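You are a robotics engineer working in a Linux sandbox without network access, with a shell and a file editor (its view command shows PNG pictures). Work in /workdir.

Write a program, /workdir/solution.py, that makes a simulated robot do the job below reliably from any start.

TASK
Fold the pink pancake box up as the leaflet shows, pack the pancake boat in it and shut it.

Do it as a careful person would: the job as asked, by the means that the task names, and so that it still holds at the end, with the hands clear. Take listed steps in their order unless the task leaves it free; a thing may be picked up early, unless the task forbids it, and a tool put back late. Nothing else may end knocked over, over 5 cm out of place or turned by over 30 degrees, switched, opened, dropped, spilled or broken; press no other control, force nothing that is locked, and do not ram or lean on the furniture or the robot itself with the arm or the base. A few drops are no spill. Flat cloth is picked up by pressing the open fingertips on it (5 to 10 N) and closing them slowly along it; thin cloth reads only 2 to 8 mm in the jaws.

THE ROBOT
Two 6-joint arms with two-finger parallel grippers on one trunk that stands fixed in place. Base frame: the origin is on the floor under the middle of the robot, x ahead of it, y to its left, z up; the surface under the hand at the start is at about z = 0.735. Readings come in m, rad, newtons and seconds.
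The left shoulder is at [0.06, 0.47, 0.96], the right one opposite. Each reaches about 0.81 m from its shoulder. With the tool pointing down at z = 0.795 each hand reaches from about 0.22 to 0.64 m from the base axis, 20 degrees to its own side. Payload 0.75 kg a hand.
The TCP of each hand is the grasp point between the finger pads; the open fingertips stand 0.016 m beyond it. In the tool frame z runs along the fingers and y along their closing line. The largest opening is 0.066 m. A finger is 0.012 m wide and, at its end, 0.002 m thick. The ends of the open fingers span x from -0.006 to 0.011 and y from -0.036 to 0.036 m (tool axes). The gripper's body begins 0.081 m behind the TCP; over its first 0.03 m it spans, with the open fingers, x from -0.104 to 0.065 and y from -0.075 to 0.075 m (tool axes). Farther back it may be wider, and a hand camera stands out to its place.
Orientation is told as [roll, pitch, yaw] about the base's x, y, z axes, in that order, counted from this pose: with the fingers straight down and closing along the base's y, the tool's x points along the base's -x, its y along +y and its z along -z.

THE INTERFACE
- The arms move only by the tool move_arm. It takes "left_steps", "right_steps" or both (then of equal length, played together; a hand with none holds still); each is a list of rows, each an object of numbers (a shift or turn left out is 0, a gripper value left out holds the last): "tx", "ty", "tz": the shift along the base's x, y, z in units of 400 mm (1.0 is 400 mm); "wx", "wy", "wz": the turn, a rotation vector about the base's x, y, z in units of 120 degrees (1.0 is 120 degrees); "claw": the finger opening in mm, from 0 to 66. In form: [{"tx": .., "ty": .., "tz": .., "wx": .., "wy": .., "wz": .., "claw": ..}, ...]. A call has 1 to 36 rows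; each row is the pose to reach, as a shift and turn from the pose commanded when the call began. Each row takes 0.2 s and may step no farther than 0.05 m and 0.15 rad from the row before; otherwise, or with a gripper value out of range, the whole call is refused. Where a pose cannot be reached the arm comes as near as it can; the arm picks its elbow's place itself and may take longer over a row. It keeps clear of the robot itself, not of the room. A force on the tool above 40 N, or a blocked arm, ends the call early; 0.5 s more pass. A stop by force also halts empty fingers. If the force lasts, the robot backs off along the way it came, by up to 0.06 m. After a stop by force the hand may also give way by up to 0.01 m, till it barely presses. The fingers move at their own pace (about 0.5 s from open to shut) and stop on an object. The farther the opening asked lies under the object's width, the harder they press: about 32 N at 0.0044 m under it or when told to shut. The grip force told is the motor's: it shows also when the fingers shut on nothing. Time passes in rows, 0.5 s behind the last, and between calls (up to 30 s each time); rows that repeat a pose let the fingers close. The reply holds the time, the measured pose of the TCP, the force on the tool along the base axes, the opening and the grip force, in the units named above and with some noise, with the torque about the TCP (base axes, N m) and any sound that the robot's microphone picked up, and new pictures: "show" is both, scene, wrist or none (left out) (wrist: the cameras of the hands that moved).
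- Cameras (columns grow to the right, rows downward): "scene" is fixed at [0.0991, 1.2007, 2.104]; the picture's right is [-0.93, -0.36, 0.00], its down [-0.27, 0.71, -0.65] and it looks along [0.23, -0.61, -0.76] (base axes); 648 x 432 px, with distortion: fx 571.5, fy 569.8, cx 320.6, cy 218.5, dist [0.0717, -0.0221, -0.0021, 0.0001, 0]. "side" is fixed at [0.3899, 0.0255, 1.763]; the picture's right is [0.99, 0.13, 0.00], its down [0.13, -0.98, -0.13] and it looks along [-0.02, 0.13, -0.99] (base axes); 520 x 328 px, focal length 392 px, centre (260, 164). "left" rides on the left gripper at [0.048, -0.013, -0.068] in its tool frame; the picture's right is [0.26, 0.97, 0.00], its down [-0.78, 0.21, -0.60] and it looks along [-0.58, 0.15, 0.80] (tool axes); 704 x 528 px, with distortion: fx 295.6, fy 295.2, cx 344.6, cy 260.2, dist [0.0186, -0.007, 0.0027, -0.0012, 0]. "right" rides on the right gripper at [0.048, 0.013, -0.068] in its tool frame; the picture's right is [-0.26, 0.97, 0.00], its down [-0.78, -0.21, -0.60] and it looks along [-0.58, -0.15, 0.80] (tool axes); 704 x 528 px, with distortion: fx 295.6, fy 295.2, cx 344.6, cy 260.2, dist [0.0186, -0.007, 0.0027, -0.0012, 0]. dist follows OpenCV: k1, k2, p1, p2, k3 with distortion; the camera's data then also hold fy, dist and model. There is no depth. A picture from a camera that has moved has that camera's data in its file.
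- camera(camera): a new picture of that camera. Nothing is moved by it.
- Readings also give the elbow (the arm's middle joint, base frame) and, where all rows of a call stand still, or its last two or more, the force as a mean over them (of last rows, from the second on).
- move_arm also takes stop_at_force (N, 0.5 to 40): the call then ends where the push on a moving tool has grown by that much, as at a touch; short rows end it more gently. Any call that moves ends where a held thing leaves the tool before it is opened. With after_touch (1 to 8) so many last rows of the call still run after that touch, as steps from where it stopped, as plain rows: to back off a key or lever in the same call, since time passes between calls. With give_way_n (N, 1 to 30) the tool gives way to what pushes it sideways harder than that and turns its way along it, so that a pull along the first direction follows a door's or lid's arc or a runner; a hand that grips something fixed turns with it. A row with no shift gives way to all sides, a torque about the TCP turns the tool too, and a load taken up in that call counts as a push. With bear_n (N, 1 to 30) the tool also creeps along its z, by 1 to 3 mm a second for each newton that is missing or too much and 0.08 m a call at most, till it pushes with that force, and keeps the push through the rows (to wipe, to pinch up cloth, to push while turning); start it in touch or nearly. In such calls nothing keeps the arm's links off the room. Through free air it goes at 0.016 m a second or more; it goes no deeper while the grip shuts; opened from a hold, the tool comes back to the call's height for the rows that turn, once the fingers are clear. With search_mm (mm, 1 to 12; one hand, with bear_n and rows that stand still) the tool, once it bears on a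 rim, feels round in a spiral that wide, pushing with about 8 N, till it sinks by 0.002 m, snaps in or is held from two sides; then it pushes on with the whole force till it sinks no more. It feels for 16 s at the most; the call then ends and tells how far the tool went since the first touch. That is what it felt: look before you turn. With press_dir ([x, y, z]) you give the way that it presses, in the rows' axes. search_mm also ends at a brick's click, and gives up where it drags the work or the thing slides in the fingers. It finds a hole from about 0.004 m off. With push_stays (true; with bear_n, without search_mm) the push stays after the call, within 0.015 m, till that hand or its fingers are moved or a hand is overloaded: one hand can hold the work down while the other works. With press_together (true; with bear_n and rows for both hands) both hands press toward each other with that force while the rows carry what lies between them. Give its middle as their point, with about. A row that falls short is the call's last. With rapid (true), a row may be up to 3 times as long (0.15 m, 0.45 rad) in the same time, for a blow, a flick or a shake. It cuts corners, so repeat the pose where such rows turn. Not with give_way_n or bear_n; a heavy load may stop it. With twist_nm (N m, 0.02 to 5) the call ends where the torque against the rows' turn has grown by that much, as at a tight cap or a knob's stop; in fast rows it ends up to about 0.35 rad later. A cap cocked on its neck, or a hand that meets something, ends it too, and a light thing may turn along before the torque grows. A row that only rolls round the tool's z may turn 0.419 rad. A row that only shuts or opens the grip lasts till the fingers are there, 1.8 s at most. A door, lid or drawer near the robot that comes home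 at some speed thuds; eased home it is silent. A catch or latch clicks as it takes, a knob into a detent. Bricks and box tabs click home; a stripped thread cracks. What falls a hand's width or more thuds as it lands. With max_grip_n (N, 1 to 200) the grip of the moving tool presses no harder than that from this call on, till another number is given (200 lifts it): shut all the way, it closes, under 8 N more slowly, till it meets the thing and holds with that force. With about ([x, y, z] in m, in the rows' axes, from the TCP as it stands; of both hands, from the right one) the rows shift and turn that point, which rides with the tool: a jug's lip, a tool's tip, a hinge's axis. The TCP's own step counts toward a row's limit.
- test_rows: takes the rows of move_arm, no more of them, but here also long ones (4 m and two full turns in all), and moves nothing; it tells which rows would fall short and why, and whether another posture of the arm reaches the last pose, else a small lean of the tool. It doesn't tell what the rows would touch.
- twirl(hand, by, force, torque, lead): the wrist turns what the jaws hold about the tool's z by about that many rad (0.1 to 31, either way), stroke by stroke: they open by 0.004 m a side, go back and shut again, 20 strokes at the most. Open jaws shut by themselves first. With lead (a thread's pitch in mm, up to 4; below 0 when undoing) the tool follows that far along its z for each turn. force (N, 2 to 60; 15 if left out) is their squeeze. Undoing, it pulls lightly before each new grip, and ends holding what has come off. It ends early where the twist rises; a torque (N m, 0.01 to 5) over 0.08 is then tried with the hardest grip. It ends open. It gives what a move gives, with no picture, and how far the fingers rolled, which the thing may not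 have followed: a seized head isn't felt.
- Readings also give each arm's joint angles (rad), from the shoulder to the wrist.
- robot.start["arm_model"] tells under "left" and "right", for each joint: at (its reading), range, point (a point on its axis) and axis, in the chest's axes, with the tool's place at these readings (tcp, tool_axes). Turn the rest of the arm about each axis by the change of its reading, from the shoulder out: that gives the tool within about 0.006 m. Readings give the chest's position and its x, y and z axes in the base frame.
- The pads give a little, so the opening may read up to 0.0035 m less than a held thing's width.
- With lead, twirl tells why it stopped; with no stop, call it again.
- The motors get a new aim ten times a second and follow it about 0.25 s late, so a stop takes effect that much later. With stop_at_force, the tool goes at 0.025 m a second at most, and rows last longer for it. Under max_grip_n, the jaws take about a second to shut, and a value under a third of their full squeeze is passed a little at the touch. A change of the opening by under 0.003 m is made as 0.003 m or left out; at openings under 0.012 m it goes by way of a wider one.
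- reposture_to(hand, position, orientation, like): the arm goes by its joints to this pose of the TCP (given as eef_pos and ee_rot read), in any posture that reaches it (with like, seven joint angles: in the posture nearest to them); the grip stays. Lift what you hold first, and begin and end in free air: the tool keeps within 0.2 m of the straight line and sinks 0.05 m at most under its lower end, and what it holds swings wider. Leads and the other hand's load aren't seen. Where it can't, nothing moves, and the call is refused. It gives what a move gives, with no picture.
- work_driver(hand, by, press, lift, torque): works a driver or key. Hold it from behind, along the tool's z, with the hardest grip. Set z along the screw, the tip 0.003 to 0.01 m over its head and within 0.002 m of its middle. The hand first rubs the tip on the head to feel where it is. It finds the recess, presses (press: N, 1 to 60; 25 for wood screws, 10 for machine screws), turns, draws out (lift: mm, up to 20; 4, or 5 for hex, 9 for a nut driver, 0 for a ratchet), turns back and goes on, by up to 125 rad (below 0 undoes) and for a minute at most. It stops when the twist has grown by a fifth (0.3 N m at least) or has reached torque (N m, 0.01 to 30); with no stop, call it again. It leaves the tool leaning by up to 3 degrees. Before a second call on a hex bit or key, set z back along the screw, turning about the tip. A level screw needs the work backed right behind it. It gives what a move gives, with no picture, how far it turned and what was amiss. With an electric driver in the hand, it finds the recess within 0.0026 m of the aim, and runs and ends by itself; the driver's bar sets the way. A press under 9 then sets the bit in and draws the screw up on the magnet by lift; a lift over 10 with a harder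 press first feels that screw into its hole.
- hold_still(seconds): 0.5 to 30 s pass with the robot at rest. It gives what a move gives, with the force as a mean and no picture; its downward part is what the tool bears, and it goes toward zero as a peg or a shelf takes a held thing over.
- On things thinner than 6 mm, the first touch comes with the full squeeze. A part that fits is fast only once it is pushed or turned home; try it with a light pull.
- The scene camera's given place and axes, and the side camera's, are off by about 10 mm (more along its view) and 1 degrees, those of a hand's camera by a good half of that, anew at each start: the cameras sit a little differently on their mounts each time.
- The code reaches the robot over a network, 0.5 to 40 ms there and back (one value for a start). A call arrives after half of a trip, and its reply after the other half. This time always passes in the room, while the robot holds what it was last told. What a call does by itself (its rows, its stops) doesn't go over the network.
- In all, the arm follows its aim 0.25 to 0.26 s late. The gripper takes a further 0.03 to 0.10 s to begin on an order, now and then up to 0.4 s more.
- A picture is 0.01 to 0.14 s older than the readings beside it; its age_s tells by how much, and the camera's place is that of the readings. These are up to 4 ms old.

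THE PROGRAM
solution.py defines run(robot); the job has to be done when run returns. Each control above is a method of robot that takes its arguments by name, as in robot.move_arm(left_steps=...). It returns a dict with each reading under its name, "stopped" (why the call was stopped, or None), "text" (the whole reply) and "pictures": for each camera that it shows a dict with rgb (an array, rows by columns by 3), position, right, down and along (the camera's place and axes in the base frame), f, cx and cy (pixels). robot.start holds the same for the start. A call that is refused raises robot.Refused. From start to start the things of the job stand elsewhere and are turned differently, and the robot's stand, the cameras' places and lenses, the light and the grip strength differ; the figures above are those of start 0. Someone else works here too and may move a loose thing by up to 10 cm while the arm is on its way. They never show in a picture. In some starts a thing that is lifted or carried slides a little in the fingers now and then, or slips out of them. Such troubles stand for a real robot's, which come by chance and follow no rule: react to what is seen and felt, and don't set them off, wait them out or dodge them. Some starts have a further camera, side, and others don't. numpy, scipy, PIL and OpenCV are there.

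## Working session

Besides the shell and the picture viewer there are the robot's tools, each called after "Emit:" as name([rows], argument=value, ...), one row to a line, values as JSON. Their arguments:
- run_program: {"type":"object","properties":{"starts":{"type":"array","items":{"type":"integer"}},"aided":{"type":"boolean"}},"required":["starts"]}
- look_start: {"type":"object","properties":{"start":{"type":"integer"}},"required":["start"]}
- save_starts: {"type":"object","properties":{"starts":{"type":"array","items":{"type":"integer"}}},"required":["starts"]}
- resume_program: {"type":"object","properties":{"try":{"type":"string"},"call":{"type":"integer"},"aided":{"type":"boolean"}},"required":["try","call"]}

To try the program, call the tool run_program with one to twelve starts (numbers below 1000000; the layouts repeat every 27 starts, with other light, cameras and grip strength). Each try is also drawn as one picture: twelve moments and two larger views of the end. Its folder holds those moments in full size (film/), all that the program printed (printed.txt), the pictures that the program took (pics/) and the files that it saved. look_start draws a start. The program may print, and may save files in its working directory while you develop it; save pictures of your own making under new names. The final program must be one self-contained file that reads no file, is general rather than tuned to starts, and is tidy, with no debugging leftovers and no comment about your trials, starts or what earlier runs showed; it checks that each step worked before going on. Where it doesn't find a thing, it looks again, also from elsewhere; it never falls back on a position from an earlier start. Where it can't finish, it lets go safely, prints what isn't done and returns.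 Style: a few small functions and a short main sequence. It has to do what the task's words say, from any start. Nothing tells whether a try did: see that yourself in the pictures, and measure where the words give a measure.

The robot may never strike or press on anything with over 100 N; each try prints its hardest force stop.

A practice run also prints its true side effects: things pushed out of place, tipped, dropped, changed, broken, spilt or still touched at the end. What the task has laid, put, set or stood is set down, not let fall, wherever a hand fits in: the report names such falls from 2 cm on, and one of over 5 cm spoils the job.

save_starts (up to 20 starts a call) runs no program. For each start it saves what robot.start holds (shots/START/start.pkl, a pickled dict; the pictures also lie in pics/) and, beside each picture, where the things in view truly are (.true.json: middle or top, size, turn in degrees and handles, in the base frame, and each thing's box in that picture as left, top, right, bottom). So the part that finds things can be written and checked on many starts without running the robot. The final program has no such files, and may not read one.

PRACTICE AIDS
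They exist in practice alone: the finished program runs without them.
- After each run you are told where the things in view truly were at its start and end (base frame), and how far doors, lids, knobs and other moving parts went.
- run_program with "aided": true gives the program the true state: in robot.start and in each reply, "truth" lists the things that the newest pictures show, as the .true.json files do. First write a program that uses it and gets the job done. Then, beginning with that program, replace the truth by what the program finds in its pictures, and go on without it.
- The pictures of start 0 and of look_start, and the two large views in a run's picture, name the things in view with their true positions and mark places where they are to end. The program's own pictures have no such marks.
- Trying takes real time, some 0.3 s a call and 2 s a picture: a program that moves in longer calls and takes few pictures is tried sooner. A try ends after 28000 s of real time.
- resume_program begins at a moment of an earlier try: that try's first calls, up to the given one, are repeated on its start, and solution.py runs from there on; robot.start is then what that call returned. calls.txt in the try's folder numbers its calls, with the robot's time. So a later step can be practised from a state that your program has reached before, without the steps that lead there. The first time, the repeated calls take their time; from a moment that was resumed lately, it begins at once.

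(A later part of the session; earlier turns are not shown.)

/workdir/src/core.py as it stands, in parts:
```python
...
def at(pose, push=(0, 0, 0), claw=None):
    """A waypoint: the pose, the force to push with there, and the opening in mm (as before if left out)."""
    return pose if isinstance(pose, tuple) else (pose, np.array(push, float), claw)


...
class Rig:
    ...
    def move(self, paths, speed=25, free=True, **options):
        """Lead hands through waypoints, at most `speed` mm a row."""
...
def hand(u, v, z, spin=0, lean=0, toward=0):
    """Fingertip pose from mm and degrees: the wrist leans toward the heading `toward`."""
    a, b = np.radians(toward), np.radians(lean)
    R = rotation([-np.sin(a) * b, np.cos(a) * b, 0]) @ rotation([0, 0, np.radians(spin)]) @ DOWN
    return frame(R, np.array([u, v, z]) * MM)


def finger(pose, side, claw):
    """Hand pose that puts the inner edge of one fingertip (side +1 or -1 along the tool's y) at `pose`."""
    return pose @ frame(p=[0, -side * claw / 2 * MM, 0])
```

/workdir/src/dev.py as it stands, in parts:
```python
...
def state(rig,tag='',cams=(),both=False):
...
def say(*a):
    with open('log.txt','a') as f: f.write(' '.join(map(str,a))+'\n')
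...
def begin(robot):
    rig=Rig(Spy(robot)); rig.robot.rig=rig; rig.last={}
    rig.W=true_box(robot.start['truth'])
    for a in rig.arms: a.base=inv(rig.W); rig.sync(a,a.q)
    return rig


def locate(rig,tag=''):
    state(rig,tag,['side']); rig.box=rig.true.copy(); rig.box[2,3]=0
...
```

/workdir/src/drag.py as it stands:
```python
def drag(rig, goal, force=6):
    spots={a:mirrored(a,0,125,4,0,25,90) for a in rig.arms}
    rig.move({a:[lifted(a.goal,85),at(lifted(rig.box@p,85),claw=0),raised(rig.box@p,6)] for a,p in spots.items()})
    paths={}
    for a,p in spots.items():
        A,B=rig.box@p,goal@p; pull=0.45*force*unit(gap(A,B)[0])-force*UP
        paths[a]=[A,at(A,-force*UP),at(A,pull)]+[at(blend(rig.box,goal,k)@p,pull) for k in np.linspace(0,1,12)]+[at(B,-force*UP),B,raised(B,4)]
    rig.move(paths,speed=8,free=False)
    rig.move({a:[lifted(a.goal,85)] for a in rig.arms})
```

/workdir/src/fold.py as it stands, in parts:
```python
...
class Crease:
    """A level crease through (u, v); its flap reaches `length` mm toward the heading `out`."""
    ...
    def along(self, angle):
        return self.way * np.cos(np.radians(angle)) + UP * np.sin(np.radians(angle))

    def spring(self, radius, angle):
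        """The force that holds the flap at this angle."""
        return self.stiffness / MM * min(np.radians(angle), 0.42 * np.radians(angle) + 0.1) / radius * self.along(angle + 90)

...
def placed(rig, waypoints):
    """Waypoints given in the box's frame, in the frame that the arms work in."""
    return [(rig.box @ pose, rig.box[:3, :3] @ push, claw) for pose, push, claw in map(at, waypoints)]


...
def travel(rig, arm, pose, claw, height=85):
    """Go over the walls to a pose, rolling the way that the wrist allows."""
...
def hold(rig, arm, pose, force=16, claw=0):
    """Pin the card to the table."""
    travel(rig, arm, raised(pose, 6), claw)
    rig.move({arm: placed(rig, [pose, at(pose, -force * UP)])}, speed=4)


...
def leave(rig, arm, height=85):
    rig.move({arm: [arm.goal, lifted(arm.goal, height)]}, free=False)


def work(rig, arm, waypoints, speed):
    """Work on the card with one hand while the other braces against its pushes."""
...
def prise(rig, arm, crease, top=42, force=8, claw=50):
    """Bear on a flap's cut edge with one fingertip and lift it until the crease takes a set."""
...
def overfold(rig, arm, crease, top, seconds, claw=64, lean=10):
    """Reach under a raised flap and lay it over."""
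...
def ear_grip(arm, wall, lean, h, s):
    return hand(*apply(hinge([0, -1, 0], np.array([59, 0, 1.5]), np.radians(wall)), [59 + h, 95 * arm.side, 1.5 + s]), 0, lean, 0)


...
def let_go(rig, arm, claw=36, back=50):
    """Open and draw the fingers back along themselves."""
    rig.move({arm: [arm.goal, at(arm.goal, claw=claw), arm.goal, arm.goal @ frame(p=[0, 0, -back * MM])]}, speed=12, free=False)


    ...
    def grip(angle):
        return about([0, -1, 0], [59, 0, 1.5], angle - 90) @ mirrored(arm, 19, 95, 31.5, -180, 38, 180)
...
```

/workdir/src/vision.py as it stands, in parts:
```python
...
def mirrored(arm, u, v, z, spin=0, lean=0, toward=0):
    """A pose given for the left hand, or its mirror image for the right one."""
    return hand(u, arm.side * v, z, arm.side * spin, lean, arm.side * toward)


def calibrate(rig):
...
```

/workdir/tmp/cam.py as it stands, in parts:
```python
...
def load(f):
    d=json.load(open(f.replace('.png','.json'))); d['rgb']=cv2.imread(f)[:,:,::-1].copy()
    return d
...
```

```bash
cd /workdir
sed -n '/^def run/,$p' runs/021_start10/solution.py; echo ------; sed -n '/^def run/,$p' runs/026_start10/solution.py; echo -----; sed -n '/^def run/,$p' runs/029_start10/solution.py; echo ----; sed -n '/^def run/,$p' runs/027_start10/solution.py; python3 - <<'E'
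import json,glob
for s in range(27):
    T={}
    for f in glob.glob(f'/workdir/shots/{s}/pics/*.true.json'):
        for t in json.load(open(f))['things']: T[t['name']]=t
    b=T['pink pancake box']; o=T.get('pancake boat')
    print(s,b['centre'][:2],round(b['yaw']+90),o and o['centre'][:2],o and o['yaw'],len(glob.glob(f'/workdir/shots/{s}/pics/*side.png')))
E
```

```text
def run(robot):
    rig=restore(robot,'011_start10/cal'); L,R=rig.arms
    locate(rig)
    for arm,other in((R,L),(L,R)):
        s=arm.side
        rig.move({arm:[mirrored(arm,60,170,85)]})
        hold(rig,other,finger(hand(82,-s*68,3.3),s,56),claw=56); locate(rig,'held')
        ear=Crease(82,s*95,s*90,54.5)
        prise(rig,arm,ear); state(rig,'free',['side'])
        overfold(rig,arm,ear,166,3); state(rig,'free',['side'])
        leave(rig,other)
    save(rig,'ears')
    hold(rig,R,hand(-20,-60,3.8,0,20,-90)); locate(rig,'held')
    def earpose(a,lean):
        p=apply(hinge([0,-1,0],np.array([59,0,1.5]),np.radians(a)),[59+32,95,1.5+30])
        return rig.box@hand(*p,0,lean,0)
    rig.move({L:[raised(earpose(0,15),50),earpose(0,15)]},claws={L:30})
    rig.grip({L:0},4); state(rig,'gripped w=%.1f'%(L.width/MM),['side'])
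    for a in (15,30,50,70,88):
        rig.move({L:[earpose(b,15-b*0.5) for b in np.linspace(a-15,a,4)[1:]]},speed=4,free=False); state(rig,'wall %d'%a,['side'])
    state(rig,'up',['scene','left','right'],both=True)
    save(rig,'up')
------
def run(robot):
    rig=restore(robot,'021_start10/ears'); L,R=rig.arms
    locate(rig)
    rig.move({L:[mirrored(L,60,170,95)]})
    hold(rig,R,mirrored(R,-10,30,4,0,30,90))
    h,s=30,35
    travel(rig,L,ear_grip(L,0,28,h,s),30)
    rig.grip({L:0},4); state(rig,'gripped',['side'])
    wall=Crease(59,0,0,58,190)
    def at(a): return ear_grip(L,a,28-a,h,s), 0.6*np.linalg.norm(wall.spring(46,a+12))*wall.along(a+50+90)
    for a0,a1 in ((0,35),(35,72)):
        work(rig,L,[at(b) for b in np.linspace(a0,a1,5)[1:]],5); state(rig,'wall %d'%a1,['side'])
    rig.robot.hold_still(seconds=6)
    work(rig,L,[at(b)[0] for b in (60,50,40)],6); rig.grip({L:30},3); state(rig,'released',['side'])
    leave(rig,L,100); leave(rig,R); locate(rig,'free')
    drag(rig,flat(.058,0,0)); locate(rig,'dragged')
    save(rig,'raised')
    hold_floor(rig,L); locate(rig,'held')
    prise(rig,R,Crease(-59,-27,180,57.8,190,90),top=48); state(rig,'free',['side'])
    overfold(rig,R,Crease(-59,-58,180,57.8,190,90),160,8); locate(rig,'free')
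    save(rig,'front')
    turn_front_ear(rig,R); state(rig,'free',['side','scene'])
    save(rig,'ear1')
-----
def run(robot):
    rig=restore(robot,'027_start10/held'); L,R=rig.arms
    leave(rig,L); locate(rig)
    lift_front(rig,R); locate(rig,'free')
    save(rig,'lifted')
    front=Crease(-59,-50,180,57.8,.5,90)
    travel(rig,R,front.pad(70,20,10,64),64)
    overfold(rig,R,front,160,8); locate(rig,'free')
    save(rig,'front')
    turn_front_ear(rig,R); state(rig,'free',['side','scene'])
    save(rig,'ear1')
----
def run(robot):
    rig=restore(robot,'026_start10/raised'); L,R=rig.arms
    locate(rig); drag(rig,flat(.063,0,0)); locate(rig,'dragged')
    hold_floor(rig,L); locate(rig,'held')
    save(rig,'held')
    arm=R; crease=Crease(-59,-27,180,57.8,190,90); claw=64; force=8; reach=crease.length
    def bear(angle):
        return crease.pad(reach - 1, angle, 5, claw), -force * crease.along(angle) + crease.spring(reach, angle) + min(1, angle / 12) * crease.along(angle + 90)
    outside = crease.pad(reach + 3, 0, 5, claw)
    travel(rig, arm, raised(outside, 6), claw); state(rig,'above',['side','right'])
    work(rig, arm, [(raised(outside, -0.7), -UP)],2); state(rig,'down',['side','right'])
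    work(rig, arm, [bear(0)],2); state(rig,'bear',['side','right'])
    for a in (4,10,20,35):
        work(rig, arm, [bear(a)],2); state(rig,'bear %d'%a,['side']+['right']*(a==4))
0 [0.329, 0.236] -8 [0.503, -0.078] -80.0 1
1 [0.364, 0.126] 7 [0.552, -0.194] 110.0 1
2 [0.41, 0.187] 29 [0.555, -0.137] 1.0 1
3 [0.319, 0.164] 26 [0.505, -0.126] 19.0 1
4 [0.341, 0.18] 21 [0.49, -0.142] -173.0 1
5 [0.333, 0.238] 30 [0.505, -0.105] -77.0 1
6 [0.312, 0.163] -26 [0.488, -0.161] 76.0 1
7 [0.306, -0.038] 15 [0.481, -0.283] -101.0 1
8 [0.347, -0.001] -4 [0.487, -0.269] -60.0 1
9 [0.319, 0.094] -4 [0.505, -0.176] -10.0 1
10 [0.305, 0.002] -2 [0.484, -0.24] 55.0 1
11 [0.384, 0.145] 8 [0.534, -0.209] 98.0 1
12 [0.315, 0.059] 38 [0.497, -0.224] -84.0 1
13 [0.339, 0.23] -34 [0.494, -0.076] -178.0 1
14 [0.308, -0.013] 28 [0.472, -0.275] 104.0 1
15 [0.329, 0.118] -27 [0.475, -0.196] -92.0 1
16 [0.315, 0.027] 24 [0.492, -0.247] 1.0 1
17 [0.317, 0.054] -2 [0.507, -0.256] 41.0 1
18 [0.332, 0.184] -9 [0.511, -0.114] -112.0 1
19 [0.375, 0.23] -9 [0.5, -0.112] 26.0 1
20 [0.336, 0.099] -22 [0.514, -0.147] 16.0 1
21 [0.408, 0.269] 30 [0.574, -0.039] -173.0 1
22 [0.307, 0.089] -4 [0.501, -0.169] -156.0 1
23 [0.34, 0.016] -8 [0.513, -0.234] -32.0 1
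24 [0.324, 0.067] 6 [0.491, -0.21] 121.0 1
25 [0.312, -0.05] 4 [0.461, -0.304] -78.0 1
26 [0.351, 0.182] -16 [0.513, -0.067] 5.0 1
```

```bash
cd /workdir; cat > src/exp.py <<'E'
def fold_back_ear(rig, arm):
    other, s = rig.other(arm), arm.side
    rig.move({arm: placed(rig, [mirrored(arm, 60, 170, 85)])})
    hold(rig, other, finger(hand(82, -s * 68, 3.3), s, 56), claw=56)
    ear = Crease(82, s * 95, s * 90, 54.5, 0.06)
    prise(rig, arm, ear)
    state(rig,'free',['side'])
    overfold(rig, arm, ear, 166, 8, 50, 25)
    state(rig,'free',['side'])
    leave(rig, other)


def bend_back(rig, arm):
    other = rig.other(arm)
    rig.move({arm: placed(rig, [mirrored(arm, 60, 170, 95)])})
    hold(rig, other, mirrored(other, -10, 30, 4, 0, 30, 90))
    travel(rig, arm, ear_grip(arm, 0, 28, 30, 35), 30)
    rig.grip(arm, 0)
    wall = Crease(59, 0, 0, 58, 0.5)
    work(rig, arm, [at(ear_grip(arm, a, 28 - a, 30, 35), 0.6 * np.linalg.norm(wall.spring(46, a + 12)) * wall.along(a + 140)) for a in range(9, 73, 9)], 5)
    state(rig,'wall',['side'])
    rig.robot.hold_still(seconds=6)
    work(rig, arm, [ear_grip(arm, a, 28 - a, 30, 35) for a in (60, 50, 40)], 6)
    let_go(rig, arm, 30, 45)
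    leave(rig, other)


def run(robot):
    rig=begin(robot); L,R=rig.arms
    calibrate(rig); locate(rig,'cal')
    try:
        for arm in (R,L): fold_back_ear(rig,arm); locate(rig)
        bend_back(rig,L); locate(rig,'free')
    except Unfinished as e: say(e)
E
./mk.sh core.py vision.py fold.py lid.py dev.py drag.py exp.py
cat > lg.sh <<'E'
#!/bin/sh
# lg.sh [regex of angles to hide] [grep]
cd /workdir/runs; n=$(ls -d */ | tail -1 | cut -c1-3); for d in ${n}_*; do echo $d; sed -E "s/ ($1)=-?[0-9]+//g" $d/log.txt | grep -E "${2:-.}"; done
E
```

```text
(no output)
```

Emit:
run_program(starts=[37,64,8,23,25], aided=true)

```text
start 37: the program ran to its end; ended at 168 s after 88 calls; force stops 0; side effects: none; picture: runs/041_start37/film.png
truly, at the start (base frame, m): pink pancake box middle [0.305, 0.001, 0.736], turned -92.0 degrees; pancake boat middle [0.484, -0.24, 0.753], turned 55.0 degrees; pink pancake box inside top [0.309, 0.001, 0.738], turned -92.0 degrees; pink pancake box left outer wall middle [0.309, 0.129, 0.736], turned to -0.0 degrees (shut 90.0, open 0.0); pink pancake box left wall top middle [0.31, 0.161, 0.736], turned to 0.0 degrees (shut 90.0, open 0.0); pink pancake box left back ear middle [0.395, 0.12, 0.736], turned to 0.0 degrees (shut 90.0, open 0.0); pink pancake box left inner wall middle [0.311, 0.193, 0.736], turned to 0.0 degrees (shut 90.0, open 0.0); pink pancake box left front ear middle [0.222, 0.125, 0.736], turned to -0.0 degrees (shut 90.0, open 0.0); pink pancake box back wall middle [0.393, -0.001, 0.736], turned to -0.0 degrees (shut 90.0, open 0.0); pink pancake box left lid wing middle [0.484, 0.105, 0.736], turned to 0.0 degrees (shut 90.0, open 0.0); pink pancake box front wall middle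 [0.218, 0.004, 0.736], turned to 0.0 degrees (shut 90.0, open 0.0); pink pancake box right wall top middle [0.301, -0.158, 0.736], turned to 0.0 degrees (shut 90.0, open 0.0); pink pancake box right inner wall middle [0.3, -0.19, 0.736], turned to 0.0 degrees (shut 90.0, open 0.0); pink pancake box lid middle [0.48, -0.004, 0.736], turned to -0.0 degrees (shut 90.0, open 0.0); pink pancake box right outer wall middle [0.302, -0.126, 0.736], turned to -0.0 degrees (shut 90.0, open 0.0); pink pancake box right back ear middle [0.389, -0.122, 0.736], turned to 0.0 degrees (shut 90.0, open 0.0)
truly, at the end (base frame, m): pink pancake box middle [0.305, 0.001, 0.737], turned -92.0 degrees; pancake boat middle [0.484, -0.24, 0.753], turned 55.0 degrees; pink pancake box inside top [0.309, 0.001, 0.738], turned -92.0 degrees; pink pancake box left back ear middle [0.395, 0.087, 0.762], turned to 103.0 degrees (shut 90.0, open 0.0); pink pancake box left outer wall middle [0.309, 0.128, 0.737], turned to 0.1 degrees (shut 90.0, open 0.0); pink pancake box right back ear middle [0.39, -0.091, 0.762], turned to 103.0 degrees (shut 90.0, open 0.0); pink pancake box left wall top middle [0.31, 0.161, 0.737], turned to -0.0 degrees (shut 90.0, open 0.0); pink pancake box front wall middle [0.218, 0.003, 0.737], turned to 0.0 degrees (shut 90.0, open 0.0); pink pancake box right outer wall middle [0.302, -0.127, 0.737], turned to 0.0 degrees (shut 90.0, open 0.0); pink pancake box back wall middle [0.394, -0.002, 0.737], turned to -0.0 degrees (shut 90.0, open 0.0); pink pancake box left inner wall middle [0.311, 0.192, 0.737], turned to -0.0 degrees (shut 90.0, open 0.0); pink pancake box right front ear middle [0.215, -0.118, 0.737], turned to 0.0 degrees (shut 90.0, open 0.0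); pink pancake box right wall top middle [0.301, -0.159, 0.737], turned to -0.0 degrees (shut 90.0, open 0.0); pink pancake box left lid wing middle [0.484, 0.104, 0.737], turned to 0.1 degrees (shut 90.0, open 0.0); pink pancake box left front ear middle [0.222, 0.124, 0.737], turned to 0.1 degrees (shut 90.0, open 0.0); pink pancake box right inner wall middle [0.3, -0.191, 0.737], turned to -0.0 degrees (shut 90.0, open 0.0)
truly, parts that move: pink pancake box left outer wall turns from 90 (shut) to 0 (open) degrees: -0 at the start, -0 to 0.1 on the way, 0.1 at the end; pink pancake box left wall top turns from 90 (shut) to 0 (open) degrees: 0 at the start, 0 to 0 on the way, -0 at the end; pink pancake box left back ear turns from 90 (shut) to 0 (open) degrees: 0 at the start, 0 to 172 on the way, 103 at the end; pink pancake box left inner wall turns from 90 (shut) to 0 (open) degrees: 0 at the start, 0 to 0 on the way, -0 at the end; pink pancake box left front ear turns from 90 (shut) to 0 (open) degrees: -0 at the start, -0 to 0.1 on the way, 0.1 at the end; pink pancake box back wall turns from 90 (shut) to 0 (open) degrees: -0 at the start, -0 to -0 on the way, -0 at the end; pink pancake box left lid wing turns from 90 (shut) to 0 (open) degrees: 0 at the start, 0 to 0.1 on the way, 0.1 at the end; pink pancake box front wall turns from 90 (shut) to 0 (open) degrees: 0 at the start, 0 to 0 on the way, 0 at the end

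start 64: the program ran to its end; ended at 166 s after 85 calls; force stops 0; side effects: none; picture: runs/041_start64/film.png
truly, at the start (base frame, m): pink pancake box middle [0.305, 0.001, 0.736], turned -92.0 degrees; pancake boat middle [0.484, -0.24, 0.753], turned 55.0 degrees; pink pancake box inside top [0.309, 0.001, 0.738], turned -92.0 degrees; pink pancake box left back ear middle [0.395, 0.12, 0.736], turned to 0.0 degrees (shut 90.0, open 0.0); pink pancake box left outer wall middle [0.309, 0.129, 0.736], turned to -0.0 degrees (shut 90.0, open 0.0); pink pancake box back wall middle [0.393, -0.001, 0.736], turned to -0.0 degrees (shut 90.0, open 0.0); pink pancake box left wall top middle [0.31, 0.161, 0.736], turned to 0.0 degrees (shut 90.0, open 0.0); pink pancake box left inner wall middle [0.311, 0.193, 0.736], turned to 0.0 degrees (shut 90.0, open 0.0); pink pancake box left front ear middle [0.222, 0.125, 0.736], turned to -0.0 degrees (shut 90.0, open 0.0); pink pancake box front wall middle [0.218, 0.004, 0.736], turned to 0.0 degrees (shut 90.0, open 0.0); pink pancake box left lid wing middle [0.484, 0.105, 0.736], turned to 0.0 degrees (shut 90.0, open 0.0); pink pancake box lid middle [0.48, -0.004, 0.736], turned to -0.0 degrees (shut 90.0, open 0.0); pink pancake box right back ear middle [0.389, -0.122, 0.736], turned to 0.0 degrees (shut 90.0, open 0.0); pink pancake box right outer wall middle [0.302, -0.126, 0.736], turned to -0.0 degrees (shut 90.0, open 0.0); pink pancake box right wall top middle [0.301, -0.158, 0.736], turned to 0.0 degrees (shut 90.0, open 0.0); pink pancake box right inner wall middle [0.3, -0.19, 0.736], turned to 0.0 degrees (shut 90.0, open 0.0)
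truly, at the end (base frame, m): pink pancake box middle [0.306, 0.013, 0.737], turned -85.0 degrees; pancake boat middle [0.484, -0.24, 0.753], turned 55.0 degrees; pink pancake box inside top [0.31, 0.014, 0.738], turned -85.0 degrees; pink pancake box left back ear middle [0.385, 0.118, 0.762], turned to 83.6 degrees (shut 90.0, open 0.0); pink pancake box right outer wall middle [0.317, -0.114, 0.737], turned to 0.2 degrees (shut 90.0, open 0.0); pink pancake box left outer wall middle [0.296, 0.14, 0.737], turned to 0.1 degrees (shut 90.0, open 0.0); pink pancake box right back ear middle [0.4, -0.068, 0.762], turned to 102.8 degrees (shut 90.0, open 0.0); pink pancake box front wall middle [0.219, 0.006, 0.737], turned to 0.2 degrees (shut 90.0, open 0.0); pink pancake box back wall middle [0.394, 0.021, 0.737], turned to -0.0 degrees (shut 90.0, open 0.0); pink pancake box right front ear middle [0.23, -0.114, 0.737], turned to 0.0 degrees (shut 90.0, open 0.0); pink pancake box left wall top middle [0.293, 0.173, 0.737], turned to 0.0 degrees (shut 90.0, open 0.0); pink pancake box right wall top middle [0.319, -0.146, 0.737], turned to -0.0 degrees (shut 90.0, open 0.0); pink pancake box left lid wing middle [0.473, 0.136, 0.737], turned to 0.1 degrees (shut 90.0, open 0.0); pink pancake box left inner wall middle [0.291, 0.204, 0.737], turned to -0.0 degrees (shut 90.0, open 0.0); pink pancake box right inner wall middle [0.322, -0.178, 0.737], turned to -0.0 degrees (shut 90.0, open 0.0); pink pancake box lid middle [0.48, 0.028, 0.737], turned to 0.0 degrees (shut 90.0, open 0.0)
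truly, parts that move: pink pancake box left back ear turns from 90 (shut) to 0 (open) degrees: 0 at the start, 0 to 172 on the way, 83.6 at the end; pink pancake box left outer wall turns from 90 (shut) to 0 (open) degrees: -0 at the start, -0 to 0.1 on the way, 0.1 at the end; pink pancake box back wall turns from 90 (shut) to 0 (open) degrees: -0 at the start, -0 to -0 on the way, -0 at the end; pink pancake box left wall top turns from 90 (shut) to 0 (open) degrees: 0 at the start, 0 to 0 on the way, 0 at the end; pink pancake box left inner wall turns from 90 (shut) to 0 (open) degrees: 0 at the start, 0 to 0 on the way, -0 at the end; pink pancake box left front ear turns from 90 (shut) to 0 (open) degrees: -0 at the start, -0 to 0.2 on the way, 0.2 at the end; pink pancake box front wall turns from 90 (shut) to 0 (open) degrees: 0 at the start, 0 to 0.2 on the way, 0.2 at the end; pink pancake box left lid wing turns from 90 (shut) to 0 (open) degrees: 0 at the start, 0 to 0.1 on the way, 0.1 at the end

start 8: the program ran to its end; ended at 143 s after 76 calls; force stops 0; side effects: pancake box is still touched; picture: runs/041_start8/film.png
truly, at the start (base frame, m): pink pancake box middle [0.347, -0.001, 0.736], turned -94.0 degrees; pancake boat middle [0.487, -0.269, 0.753], turned -60.0 degrees; pink pancake box inside top [0.351, -0.001, 0.738], turned -94.0 degrees; pink pancake box right inner wall middle [0.332, -0.192, 0.736], turned to 0.0 degrees (shut 90.0, open 0.0); pink pancake box right wall top middle [0.335, -0.16, 0.736], turned to 0.0 degrees (shut 90.0, open 0.0); pink pancake box right outer wall middle [0.337, -0.128, 0.736], turned to -0.0 degrees (shut 90.0, open 0.0); pink pancake box right back ear middle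 [0.424, -0.128, 0.736], turned to 0.0 degrees (shut 90.0, open 0.0); pink pancake box left outer wall middle [0.356, 0.127, 0.736], turned to -0.0 degrees (shut 90.0, open 0.0); pink pancake box right front ear middle [0.251, -0.115, 0.736], turned to -0.0 degrees (shut 90.0, open 0.0); pink pancake box left wall top middle [0.358, 0.159, 0.736], turned to 0.0 degrees (shut 90.0, open 0.0); pink pancake box left front ear middle [0.269, 0.127, 0.736], turned to -0.0 degrees (shut 90.0, open 0.0); pink pancake box right lid wing middle [0.514, -0.122, 0.736], turned to 0.0 degrees (shut 90.0, open 0.0); pink pancake box left inner wall middle [0.361, 0.191, 0.736], turned to 0.0 degrees (shut 90.0, open 0.0); pink pancake box left back ear middle [0.442, 0.114, 0.736], turned to 0.0 degrees (shut 90.0, open 0.0); pink pancake box front wall middle [0.259, 0.006, 0.736], turned to 0.0 degrees (shut 90.0, open 0.0); pink pancake box back wall middle [0.434, -0.007, 0.736], turned to -0.0 degrees (shut 90.0, open 0.0)
truly, at the end (base frame, m): pink pancake box middle [0.347, 0.0, 0.736], turned -94.0 degrees; pancake boat middle [0.487, -0.269, 0.753], turned -60.0 degrees; pink pancake box inside top [0.351, -0.001, 0.738], turned -94.0 degrees; pink pancake box right outer wall middle [0.337, -0.128, 0.737], turned to 0.0 degrees (shut 90.0, open 0.0); pink pancake box front wall middle [0.26, 0.006, 0.737], turned to 0.0 degrees (shut 90.0, open 0.0); pink pancake box back wall middle [0.435, -0.007, 0.736], turned to -0.0 degrees (shut 90.0, open 0.0); pink pancake box right back ear middle [0.427, -0.096, 0.762], turned to 103.0 degrees (shut 90.0, open 0.0); pink pancake box right front ear middle [0.251, -0.114, 0.737], turned to 0.0 degrees (shut 90.0, open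 0.0); pink pancake box left back ear middle [0.44, 0.081, 0.762], turned to 103.0 degrees (shut 90.0, open 0.0); pink pancake box right wall top middle [0.335, -0.16, 0.737], turned to -0.0 degrees (shut 90.0, open 0.0); pink pancake box left wall top middle [0.36, 0.159, 0.737], turned to -0.0 degrees (shut 90.0, open 0.0); pink pancake box left inner wall middle [0.362, 0.191, 0.737], turned to -0.0 degrees (shut 90.0, open 0.0); pink pancake box left outer wall middle [0.357, 0.127, 0.737], turned to 0.0 degrees (shut 90.0, open 0.0); pink pancake box right inner wall middle [0.332, -0.192, 0.737], turned to -0.0 degrees (shut 90.0, open 0.0); pink pancake box left lid wing middle [0.531, 0.094, 0.737], turned to 0.0 degrees (shut 90.0, open 0.0); pink pancake box left front ear middle [0.27, 0.127, 0.737], turned to 0.0 degrees (shut 90.0, open 0.0)
truly, parts that move: pink pancake box right inner wall turns from 90 (shut) to 0 (open) degrees: 0 at the start, 0 to 0 on the way, -0 at the end; pink pancake box right wall top turns from 90 (shut) to 0 (open) degrees: 0 at the start, 0 to 0 on the way, -0 at the end; pink pancake box right outer wall turns from 90 (shut) to 0 (open) degrees: -0 at the start, -0 to -0 on the way, 0 at the end; pink pancake box right back ear turns from 90 (shut) to 0 (open) degrees: 0 at the start, 0 to 172 on the way, 103 at the end; pink pancake box left outer wall turns from 90 (shut) to 0 (open) degrees: -0 at the start, -0 to -0 on the way, 0 at the end; pink pancake box right front ear turns from 90 (shut) to 0 (open) degrees: -0 at the start, -0 to -0 on the way, 0 at the end; pink pancake box left wall top turns from 90 (shut) to 0 (open) degrees: 0 at the start, 0 to 0 on the way, -0 at the end; pink pancake box left front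 ear turns from 90 (shut) to 0 (open) degrees: -0 at the start, -0 to -0 on the way, 0 at the end

start 23: the program ran to its end; ended at 145 s after 77 calls; force stops 0; side effects: pancake box is still touched; picture: runs/041_start23/film.png
truly, at the start (base frame, m): pink pancake box middle [0.34, 0.016, 0.736], turned -98.0 degrees; pancake boat middle [0.513, -0.234, 0.753], turned -32.0 degrees; pink pancake box inside top [0.344, 0.015, 0.738], turned -98.0 degrees; pink pancake box left outer wall middle [0.359, 0.142, 0.736], turned to -0.0 degrees (shut 90.0, open 0.0); pink pancake box front wall middle [0.253, 0.029, 0.736], turned to 0.0 degrees (shut 90.0, open 0.0); pink pancake box back wall middle [0.427, 0.003, 0.736], turned to -0.0 degrees (shut 90.0, open 0.0); pink pancake box left wall top middle [0.363, 0.174, 0.736], turned to 0.0 degrees (shut 90.0, open 0.0); pink pancake box left front ear middle [0.272, 0.148, 0.736], turned to -0.0 degrees (shut 90.0, open 0.0); pink pancake box left back ear middle [0.444, 0.123, 0.736], turned to 0.0 degrees (shut 90.0, open 0.0); pink pancake box right inner wall middle [0.312, -0.174, 0.736], turned to 0.0 degrees (shut 90.0, open 0.0); pink pancake box right back ear middle [0.408, -0.117, 0.736], turned to 0.0 degrees (shut 90.0, open 0.0); pink pancake box left inner wall middle [0.368, 0.205, 0.736], turned to 0.0 degrees (shut 90.0, open 0.0); pink pancake box right wall top middle [0.316, -0.142, 0.736], turned to 0.0 degrees (shut 90.0, open 0.0); pink pancake box right lid wing middle [0.498, -0.117, 0.736], turned to 0.0 degrees (shut 90.0, open 0.0); pink pancake box right outer wall middle [0.321, -0.11, 0.736], turned to -0.0 degrees (shut 90.0, open 0.0); pink pancake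 box lid middle [0.513, -0.01, 0.736], turned to -0.0 degrees (shut 90.0, open 0.0)
truly, at the end (base frame, m): pink pancake box middle [0.341, 0.016, 0.736], turned -99.0 degrees; pancake boat middle [0.513, -0.234, 0.753], turned -32.0 degrees; pink pancake box inside top [0.345, 0.016, 0.738], turned -99.0 degrees; pink pancake box right outer wall middle [0.322, -0.11, 0.737], turned to 0.0 degrees (shut 90.0, open 0.0); pink pancake box front wall middle [0.255, 0.03, 0.737], turned to 0.0 degrees (shut 90.0, open 0.0); pink pancake box back wall middle [0.428, 0.003, 0.736], turned to -0.0 degrees (shut 90.0, open 0.0); pink pancake box right back ear middle [0.413, -0.085, 0.762], turned to 103.0 degrees (shut 90.0, open 0.0); pink pancake box right front ear middle [0.237, -0.09, 0.737], turned to 0.0 degrees (shut 90.0, open 0.0); pink pancake box left back ear middle [0.441, 0.091, 0.762], turned to 103.0 degrees (shut 90.0, open 0.0); pink pancake box right wall top middle [0.317, -0.142, 0.737], turned to -0.0 degrees (shut 90.0, open 0.0); pink pancake box left wall top middle [0.366, 0.174, 0.737], turned to -0.0 degrees (shut 90.0, open 0.0); pink pancake box left inner wall middle [0.371, 0.206, 0.737], turned to -0.0 degrees (shut 90.0, open 0.0); pink pancake box left outer wall middle [0.361, 0.142, 0.737], turned to 0.4 degrees (shut 90.0, open 0.0); pink pancake box right inner wall middle [0.312, -0.173, 0.737], turned to -0.0 degrees (shut 90.0, open 0.0); pink pancake box left lid wing middle [0.532, 0.096, 0.737], turned to 0.4 degrees (shut 90.0, open 0.0); pink pancake box left front ear middle [0.274, 0.149, 0.737], turned to 0.4 degrees (shut 90.0, open 0.0)
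truly, parts that move: pink pancake box left outer wall turns from 90 (shut) to 0 (open) degrees: -0 at the start, -0 to 0.5 on the way, 0.4 at the end; pink pancake box front wall turns from 90 (shut) to 0 (open) degrees: 0 at the start, 0 to 0 on the way, 0 at the end; pink pancake box back wall turns from 90 (shut) to 0 (open) degrees: -0 at the start, -0 to -0 on the way, -0 at the end; pink pancake box left wall top turns from 90 (shut) to 0 (open) degrees: 0 at the start, 0 to 0 on the way, -0 at the end; pink pancake box left front ear turns from 90 (shut) to 0 (open) degrees: -0 at the start, -0 to 0.4 on the way, 0.4 at the end; pink pancake box left back ear turns from 90 (shut) to 0 (open) degrees: 0 at the start, 0 to 172 on the way, 103 at the end; pink pancake box right inner wall turns from 90 (shut) to 0 (open) degrees: 0 at the start, 0 to 0 on the way, -0 at the end; pink pancake box right back ear turns from 90 (shut) to 0 (open) degrees: 0 at the start, 0 to 172 on the way, 103 at the end

start 25: the program ran to its end; ended at 167 s after 86 calls; force stops 0; side effects: none; picture: runs/041_start25/film.png
truly, at the start (base frame, m): pink pancake box middle [0.312, -0.05, 0.736], turned -86.0 degrees; pancake boat middle [0.461, -0.304, 0.753], turned -78.0 degrees; pink pancake box inside top [0.316, -0.049, 0.738], turned -86.0 degrees; pink pancake box left back ear middle [0.389, 0.078, 0.736], turned to 0.0 degrees (shut 90.0, open 0.0); pink pancake box left outer wall middle [0.302, 0.078, 0.736], turned to -0.0 degrees (shut 90.0, open 0.0); pink pancake box left wall top middle [0.3, 0.11, 0.736], turned to 0.0 degrees (shut 90.0, open 0.0); pink pancake box back wall middle [0.4, -0.043, 0.736], turned to -0.0 degrees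 (shut 90.0, open 0.0); pink pancake box left inner wall middle [0.298, 0.142, 0.736], turned to 0.0 degrees (shut 90.0, open 0.0); pink pancake box left lid wing middle [0.479, 0.072, 0.736], turned to 0.0 degrees (shut 90.0, open 0.0); pink pancake box left front ear middle [0.216, 0.065, 0.736], turned to -0.0 degrees (shut 90.0, open 0.0); pink pancake box lid middle [0.486, -0.037, 0.736], turned to -0.0 degrees (shut 90.0, open 0.0); pink pancake box front wall middle [0.224, -0.056, 0.736], turned to 0.0 degrees (shut 90.0, open 0.0); pink pancake box right inner wall middle [0.326, -0.241, 0.736], turned to 0.0 degrees (shut 90.0, open 0.0); pink pancake box right back ear middle [0.407, -0.164, 0.736], turned to 0.0 degrees (shut 90.0, open 0.0); pink pancake box right outer wall middle [0.322, -0.177, 0.736], turned to -0.0 degrees (shut 90.0, open 0.0); pink pancake box tuck flap middle [0.568, -0.03, 0.736], turned to -0.0 degrees (shut 90.0, open 0.0)
truly, at the end (base frame, m): pink pancake box middle [0.313, -0.051, 0.737], turned -86.0 degrees; pancake boat middle [0.461, -0.304, 0.753], turned -78.0 degrees; pink pancake box inside top [0.317, -0.051, 0.738], turned -86.0 degrees; pink pancake box left back ear middle [0.393, 0.045, 0.762], turned to 103.0 degrees (shut 90.0, open 0.0); pink pancake box left outer wall middle [0.303, 0.076, 0.737], turned to 0.0 degrees (shut 90.0, open 0.0); pink pancake box right back ear middle [0.406, -0.133, 0.762], turned to 102.7 degrees (shut 90.0, open 0.0); pink pancake box right outer wall middle [0.323, -0.178, 0.737], turned to 0.0 degrees (shut 90.0, open 0.0); pink pancake box left wall top middle [0.301, 0.109, 0.737], turned to -0.0 degrees (shut 90.0, open 0.0); pink pancake box front wall middle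 [0.225, -0.058, 0.737], turned to 0.0 degrees (shut 90.0, open 0.0); pink pancake box back wall middle [0.401, -0.044, 0.737], turned to -0.0 degrees (shut 90.0, open 0.0); pink pancake box left inner wall middle [0.298, 0.14, 0.737], turned to -0.0 degrees (shut 90.0, open 0.0); pink pancake box right front ear middle [0.236, -0.178, 0.737], turned to 0.0 degrees (shut 90.0, open 0.0); pink pancake box right wall top middle [0.325, -0.21, 0.737], turned to -0.0 degrees (shut 90.0, open 0.0); pink pancake box left lid wing middle [0.48, 0.071, 0.737], turned to 0.0 degrees (shut 90.0, open 0.0); pink pancake box left front ear middle [0.217, 0.063, 0.737], turned to 0.0 degrees (shut 90.0, open 0.0); pink pancake box right inner wall middle [0.328, -0.242, 0.737], turned to -0.0 degrees (shut 90.0, open 0.0)
truly, parts that move: pink pancake box left back ear turns from 90 (shut) to 0 (open) degrees: 0 at the start, 0 to 172 on the way, 103 at the end; pink pancake box left outer wall turns from 90 (shut) to 0 (open) degrees: -0 at the start, -0 to -0 on the way, 0 at the end; pink pancake box left wall top turns from 90 (shut) to 0 (open) degrees: 0 at the start, 0 to 0 on the way, -0 at the end; pink pancake box back wall turns from 90 (shut) to 0 (open) degrees: -0 at the start, -0 to -0 on the way, -0 at the end; pink pancake box left inner wall turns from 90 (shut) to 0 (open) degrees: 0 at the start, 0 to 0 on the way, -0 at the end; pink pancake box left lid wing turns from 90 (shut) to 0 (open) degrees: 0 at the start, 0 to 0 on the way, 0 at the end; pink pancake box left front ear turns from 90 (shut) to 0 (open) degrees: -0 at the start, -0 to -0 on the way, 0 at the end; pink pancake box lid turns from 90 (shut) to 0 (open) degrees: -0 at the start, -0 to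 -0 on the way, 0 at the end
```

```bash
cd /workdir; ls runs | tail -6; ./lg.sh 'xx' | cut -c1-110
```

```text
040_start10
041_start23
041_start25
041_start37
041_start64
041_start8
041_start23
#27 cal box [0 0 0] 0.0 t0 | l tip [14 116 70] err [0 0 0] F [-5 9 1] | r tip [14 -113 68] err [0 0 0] F [-5 -
#39   prised box [0 0 1] -0.0 t0 RbE=47 | l tip [83 96 3] err [1 0 0] F [-5 10 22] | r tip [81 -107 43] err [-
#41 free box [0 0 1] -0.0 t0 RbE=21 | l tip [83 96 3] err [1 0 0] F [-5 5 21] | r tip [82 -122 42] err [0 -1 -
#44   over box [0 0 1] -0.0 t0 RbE=172 | l tip [83 96 3] err [1 0 0] F [-3 3 22] | r tip [81 -33 26] err [-1 1
#47 free box [0 0 1] -0.0 t0 RbE=103 | l tip [83 96 3] err [1 0 0] F [-2 2 23] | r tip [83 -104 78] err [1 0 -
#49  box [0 0 1] -0.0 t0 RbE=103 | l tip [84 95 85] err [2 -1 0] F [4 -2 -4]
#61   prised box [1 0 1] 0.0 t0 LbE=43 RbE=103 | l tip [83 109 41] err [1 -1 2] F [0 6 1] | r tip [82 -94 3] e
#63 free box [1 0 1] 0.0 t0 LbE=18 RbE=103 | l tip [82 123 42] err [0 2 -2] F [8 -5 -3] | r tip [82 -94 3] err
#66   over box [1 0 1] 0.0 t0 LbE=172 RbE=103 | l tip [82 34 25] err [0 0 -2] F [-7 7 6] | r tip [82 -94 3] er
#69 free box [1 0 1] 0.0 t0 LbE=103 RbE=103 | l tip [82 103 78] err [0 0 -1] F [1 -1 -5] | r tip [82 -94 3] er
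#71  box [1 0 1] 0.0 t0 LbE=103 RbE=103 | r tip [81 -93 87] err [-1 3 2] F [1 2 -4]
the left hand cannot reach [0.09  0.095 0.085]
041_start25
#27 cal box [0 0 0] -0.0 t0 | l tip [14 113 69] err [0 0 0] F [-5 10 0] | r tip [14 -115 69] err [0 0 0] F [-4
#39   prised box [0 0 1] 0.6 t0 RbE=43 | l tip [82 96 3] err [0 0 0] F [-4 11 21] | r tip [81 -109 40] err [-1
#41 free box [0 0 1] 0.6 t0 RbE=19 | l tip [82 96 3] err [0 0 0] F [-2 3 23] | r tip [81 -122 42] err [-1 -1 -
#44   over box [0 0 1] 0.6 t0 RbE=171 | l tip [82 96 3] err [0 0 0] F [-2 3 21] | r tip [81 -33 27] err [-1 0 
#47 free box [0 0 1] 0.6 t0 RbE=103 | l tip [82 96 3] err [0 0 0] F [-1 3 22] | r tip [84 -103 79] err [2 1 0]
#49  box [1 -1 1] -0.0 t0 RbE=103 | l tip [82 96 85] err [0 0 0] F [3 -1 -4]
#62   prised box [1 -1 1] 0.6 t0 LbE=42 RbE=103 | l tip [83 108 40] err [1 -1 1] F [0 8 3] | r tip [84 -96 3] 
#64 free box [1 -1 1] 0.6 t0 LbE=18 RbE=103 | l tip [83 120 42] err [0 0 -2] F [6 -6 -4] | r tip [84 -96 3] er
#67   over box [1 -1 1] 0.6 t0 LbE=172 RbE=103 | l tip [82 32 26] err [-1 -1 -2] F [-4 5 5] | r tip [84 -96 3]
#70 free box [1 -1 1] 0.6 t0 LbE=103 RbE=103 | l tip [83 103 77] err [0 0 -2] F [0 0 -5] | r tip [84 -96 3] er
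#72  box [1 -1 1] 0.6 t0 LbE=103 RbE=103 | r tip [83 -96 85] err [0 1 0] F [0 0 -4]
#81 wall box [1 -1 0] 0.6 t0 LbE=103 RbE=103 | l tip [19 93 33] err [-16 -1 -8] F [1 -2 2] | r tip [-9 -32 3] 
#86 free box [1 -1 1] 0.6 t0 LbE=103 RbE=103 | r tip [-6 -32 85] err [2 0 0] F [1 1 -5]
041_start37
#27 cal box [0 0 0] -0.0 t0 | l tip [14 115 70] err [0 0 0] F [-4 11 1] | r tip [13 -115 68] err [0 0 0] F [-4
#39   prised box [0 0 1] -0.0 t0 RbE=42 | l tip [83 96 3] err [1 0 0] F [1 3 24] | r tip [82 -109 40] err [0 1
#41 free box [0 0 1] -0.0 t0 RbE=18 | l tip [83 96 3] err [1 0 0] F [-2 2 24] | r tip [82 -122 42] err [0 0 -1
#44   over box [1 0 1] -0.0 t0 RbE=172 | l tip [83 96 3] err [1 0 0] F [-1 2 25] | r tip [81 -33 26] err [-1 1
#47 free box [1 0 1] -0.0 t0 RbE=103 | l tip [83 96 3] err [1 0 0] F [-1 0 24] | r tip [81 -104 79] err [-1 0 
#49  box [1 0 1] -0.0 t0 RbE=103 | l tip [84 95 88] err [2 -1 3] F [4 -4 -3]
#61   prised box [1 0 1] -0.0 t0 LbE=45 RbE=103 | l tip [83 108 42] err [0 -2 3] F [-1 9 4] | r tip [83 -97 4]
#63 free box [1 0 1] -0.0 t0 LbE=20 RbE=103 | l tip [84 122 43] err [1 1 -1] F [7 -7 -4] | r tip [83 -97 3] er
#66   over box [1 0 1] -0.0 t0 LbE=172 RbE=103 | l tip [82 33 26] err [-1 0 -1] F [-3 4 6] | r tip [83 -97 3] 
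#69 free box [1 0 1] -0.0 t0 LbE=103 RbE=103 | l tip [84 103 77] err [1 0 -2] F [1 0 -4] | r tip [83 -97 3] er
#71  box [1 0 1] -0.0 t0 LbE=103 RbE=103 | r tip [83 -97 83] err [0 -1 -2] F [1 0 -3]
#83 wall box [1 0 0] -0.0 t0 LbE=103 RbE=103 | l tip [24 92 34] err [-12 -3 -6] F [0 -1 2] | r tip [-9 -30 4] 
#88 free box [0 0 1] -0.0 t0 LbE=103 RbE=103 | r tip [-9 -30 83] err [0 0 -2] F [0 0 -3]
041_start64
#27 cal box [0 0 0] -0.0 t0 | l tip [15 115 68] err [0 0 0] F [-5 12 1] | r tip [14 -115 69] err [0 0 0] F [-5
#39   prised box [0 1 1] -0.0 t0 RbE=42 | l tip [81 96 4] err [-1 0 0] F [0 5 24] | r tip [81 -109 40] err [-1
#41 free box [0 1 1] -0.0 t0 RbE=18 | l tip [81 97 4] err [-1 1 0] F [0 -1 23] | r tip [83 -122 43] err [1 -1 
#44   over box [0 1 1] -0.0 t0 RbE=172 | l tip [81 97 3] err [-1 1 0] F [3 -4 25] | r tip [81 -34 25] err [-1 
#47 free box [0 1 1] -0.0 t0 RbE=103 | l tip [81 97 3] err [-1 1 0] F [2 -1 23] | r tip [82 -103 78] err [0 1 
#49  box [0 1 1] -0.0 t0 RbE=103 | l tip [82 96 84] err [0 0 -1] F [1 -1 -5]
#60   prised box [0 1 1] -0.0 t0 LbE=45 RbE=103 | l tip [84 109 42] err [2 -2 3] F [-2 8 2] | r tip [83 -95 3]
#62 free box [0 1 1] -0.0 t0 LbE=20 RbE=103 | l tip [82 123 43] err [0 1 -1] F [6 -6 -3] | r tip [83 -96 3] er
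#65   over box [0 1 1] -0.0 t0 LbE=172 RbE=103 | l tip [82 35 26] err [0 0 -2] F [-6 7 7] | r tip [83 -96 3] e
#68 free box [0 1 1] -0.0 t0 LbE=103 RbE=103 | l tip [83 104 79] err [1 -1 0] F [0 0 -5] | r tip [83 -95 3] er
#70  box [1 2 1] -0.0 t0 LbE=103 RbE=103 | r tip [83 -95 84] err [1 0 -1] F [1 0 -5]
#80 wall box [2 13 0] 6.3 t0 LbE=103 RbE=103 | l tip [24 93 34] err [-12 -4 -7] F [0 -1 3] | r tip [-8 -26 3] 
#85 free box [1 12 1] 6.3 t0 LbE=84 RbE=103 | r tip [-10 -27 84] err [-1 1 -1] F [0 0 -4]
041_start8
#27 cal box [0 0 0] 0.0 t0 | l tip [14 115 70] err [0 0 0] F [-5 9 2] | r tip [13 -114 69] err [0 0 0] F [-4 -
#40   prised box [0 0 1] -0.0 t0 RbE=46 | l tip [83 95 4] err [1 -1 0] F [1 5 26] | r tip [82 -108 43] err [0 
#42 free box [0 0 1] -0.0 t0 RbE=21 | l tip [82 95 3] err [0 -1 0] F [-7 8 24] | r tip [83 -122 43] err [1 -1 
#45   over box [0 0 1] -0.0 t0 RbE=172 | l tip [83 95 3] err [1 -1 0] F [-2 2 25] | r tip [82 -33 26] err [0 1
#48 free box [0 0 1] -0.0 t0 RbE=103 | l tip [83 96 3] err [1 0 0] F [-1 1 26] | r tip [83 -103 79] err [1 1 0
#50  box [0 0 1] -0.0 t0 RbE=103 | l tip [82 95 84] err [0 -1 -1] F [3 -3 -4]
#60   prised box [0 0 1] -0.6 t0 LbE=45 RbE=103 | l tip [82 108 42] err [0 -2 3] F [-3 9 4] | r tip [83 -94 3]
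#62 free box [0 0 1] -0.6 t0 LbE=20 RbE=103 | l tip [82 122 42] err [0 1 -2] F [8 -8 -4] | r tip [83 -94 3] er
#65   over box [0 0 1] -0.6 t0 LbE=172 RbE=103 | l tip [82 32 26] err [0 -1 -1] F [-2 1 4] | r tip [83 -94 3] 
#68 free box [0 0 1] -0.6 t0 LbE=103 RbE=103 | l tip [82 103 78] err [0 0 -1] F [1 0 -4] | r tip [83 -94 3] er
#70  box [0 0 1] -0.6 t0 LbE=103 RbE=103 | r tip [82 -95 84] err [0 1 -1] F [1 1 -5]
the left hand cannot reach [0.084 0.109 0.087]
```

```bash
cd /workdir; tail -22 runs/041_start37/calls.txt | cut -c1-200; ls runs/041_start37/film; sed -n '/^class Crease/,/^def raised/p' runs/026_start10/solution.py; grep -n "wall\|gripped\|released" runs/026_start10/log.txt | cut -c1-200
```

```text
67 127.0 s hold_still
68 131.4 s move_arm
69 131.4 s camera
70 133.9 s move_arm
71 134.0 s camera
72 135.9 s move_arm
73 138.8 s move_arm
74 139.6 s move_arm
75 140.3 s move_arm
76 142.0 s move_arm
77 144.6 s move_arm
78 145.3 s move_arm
79 146.1 s move_arm
80 146.9 s move_arm
81 148.2 s move_arm
82 153.6 s move_arm
83 153.6 s camera
84 160.1 s hold_still
85 162.5 s move_arm
86 165.0 s move_arm
87 167.5 s move_arm
88 167.6 s camera
00_0s.png
01_15s.png
02_29s.png
03_43s.png
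04_59s.png
05_79s.png
06_86s.png
07_97s.png
08_118s.png
09_134s.png
10_154s.png
11_168s.png
class Crease:
    """A level crease through (u, v); its flap reaches `length` mm toward the heading `out`."""

    def __init__(self, u, v, out, length, width, spin=0):
        self.point, self.out, self.length, self.width, self.spin = np.array([u, v, 1.0]), out, length, width, spin
        self.way = heading(out)

    def along(self, angle):
        return self.way * np.cos(np.radians(angle)) + UP * np.sin(np.radians(angle))

    def spring(self, radius, angle):
        """The force that holds the flap at this angle."""
        return 0.85 * self.width * min(np.radians(angle), 0.42 * np.radians(angle) + 0.1) / radius * self.along(angle + 90)

    def pad(self, radius, angle, lean, claw):
        """Pose with the tip of the outer finger on the flap."""
        pose = hand(*(self.point + radius * self.along(angle)), self.spin, lean, self.out)
        return finger(pose, np.sign(pose[:3, 1] @ self.way), claw)


def raised(pose, height):
2:#68 gripped box [0 -1 0] -0.0 t0 LbE=89 RbE=98 | l tip [87 95 32] err [-2 1 -5] F [-8 6 1]
3:#70 wall 35 box [-1 0 0] 1.1 t0 LbE=90 RbE=98 bW=34 | l tip [63 96 42] err [-1 2 -5] F [8 -9 -8] | r tip [-9 -31 3] err [1 0 -1] F [0 2 20]
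4:#72 wall 72 box [-2 0 0] 1.1 t0 LbE=89 RbE=98 bW=67 lid=-1 | l tip [39 96 39] err [4 2 -1] F [5 -1 3] | r tip [-10 -31 3] err [0 0 -1] F [-1 0 22]
5:#76 released box [-2 1 0] 1.7 t0 LbE=90 RbE=98 bW=33 lid=-1 | l tip [60 98 43] err [1 4 -5] F [0 2 0]
```

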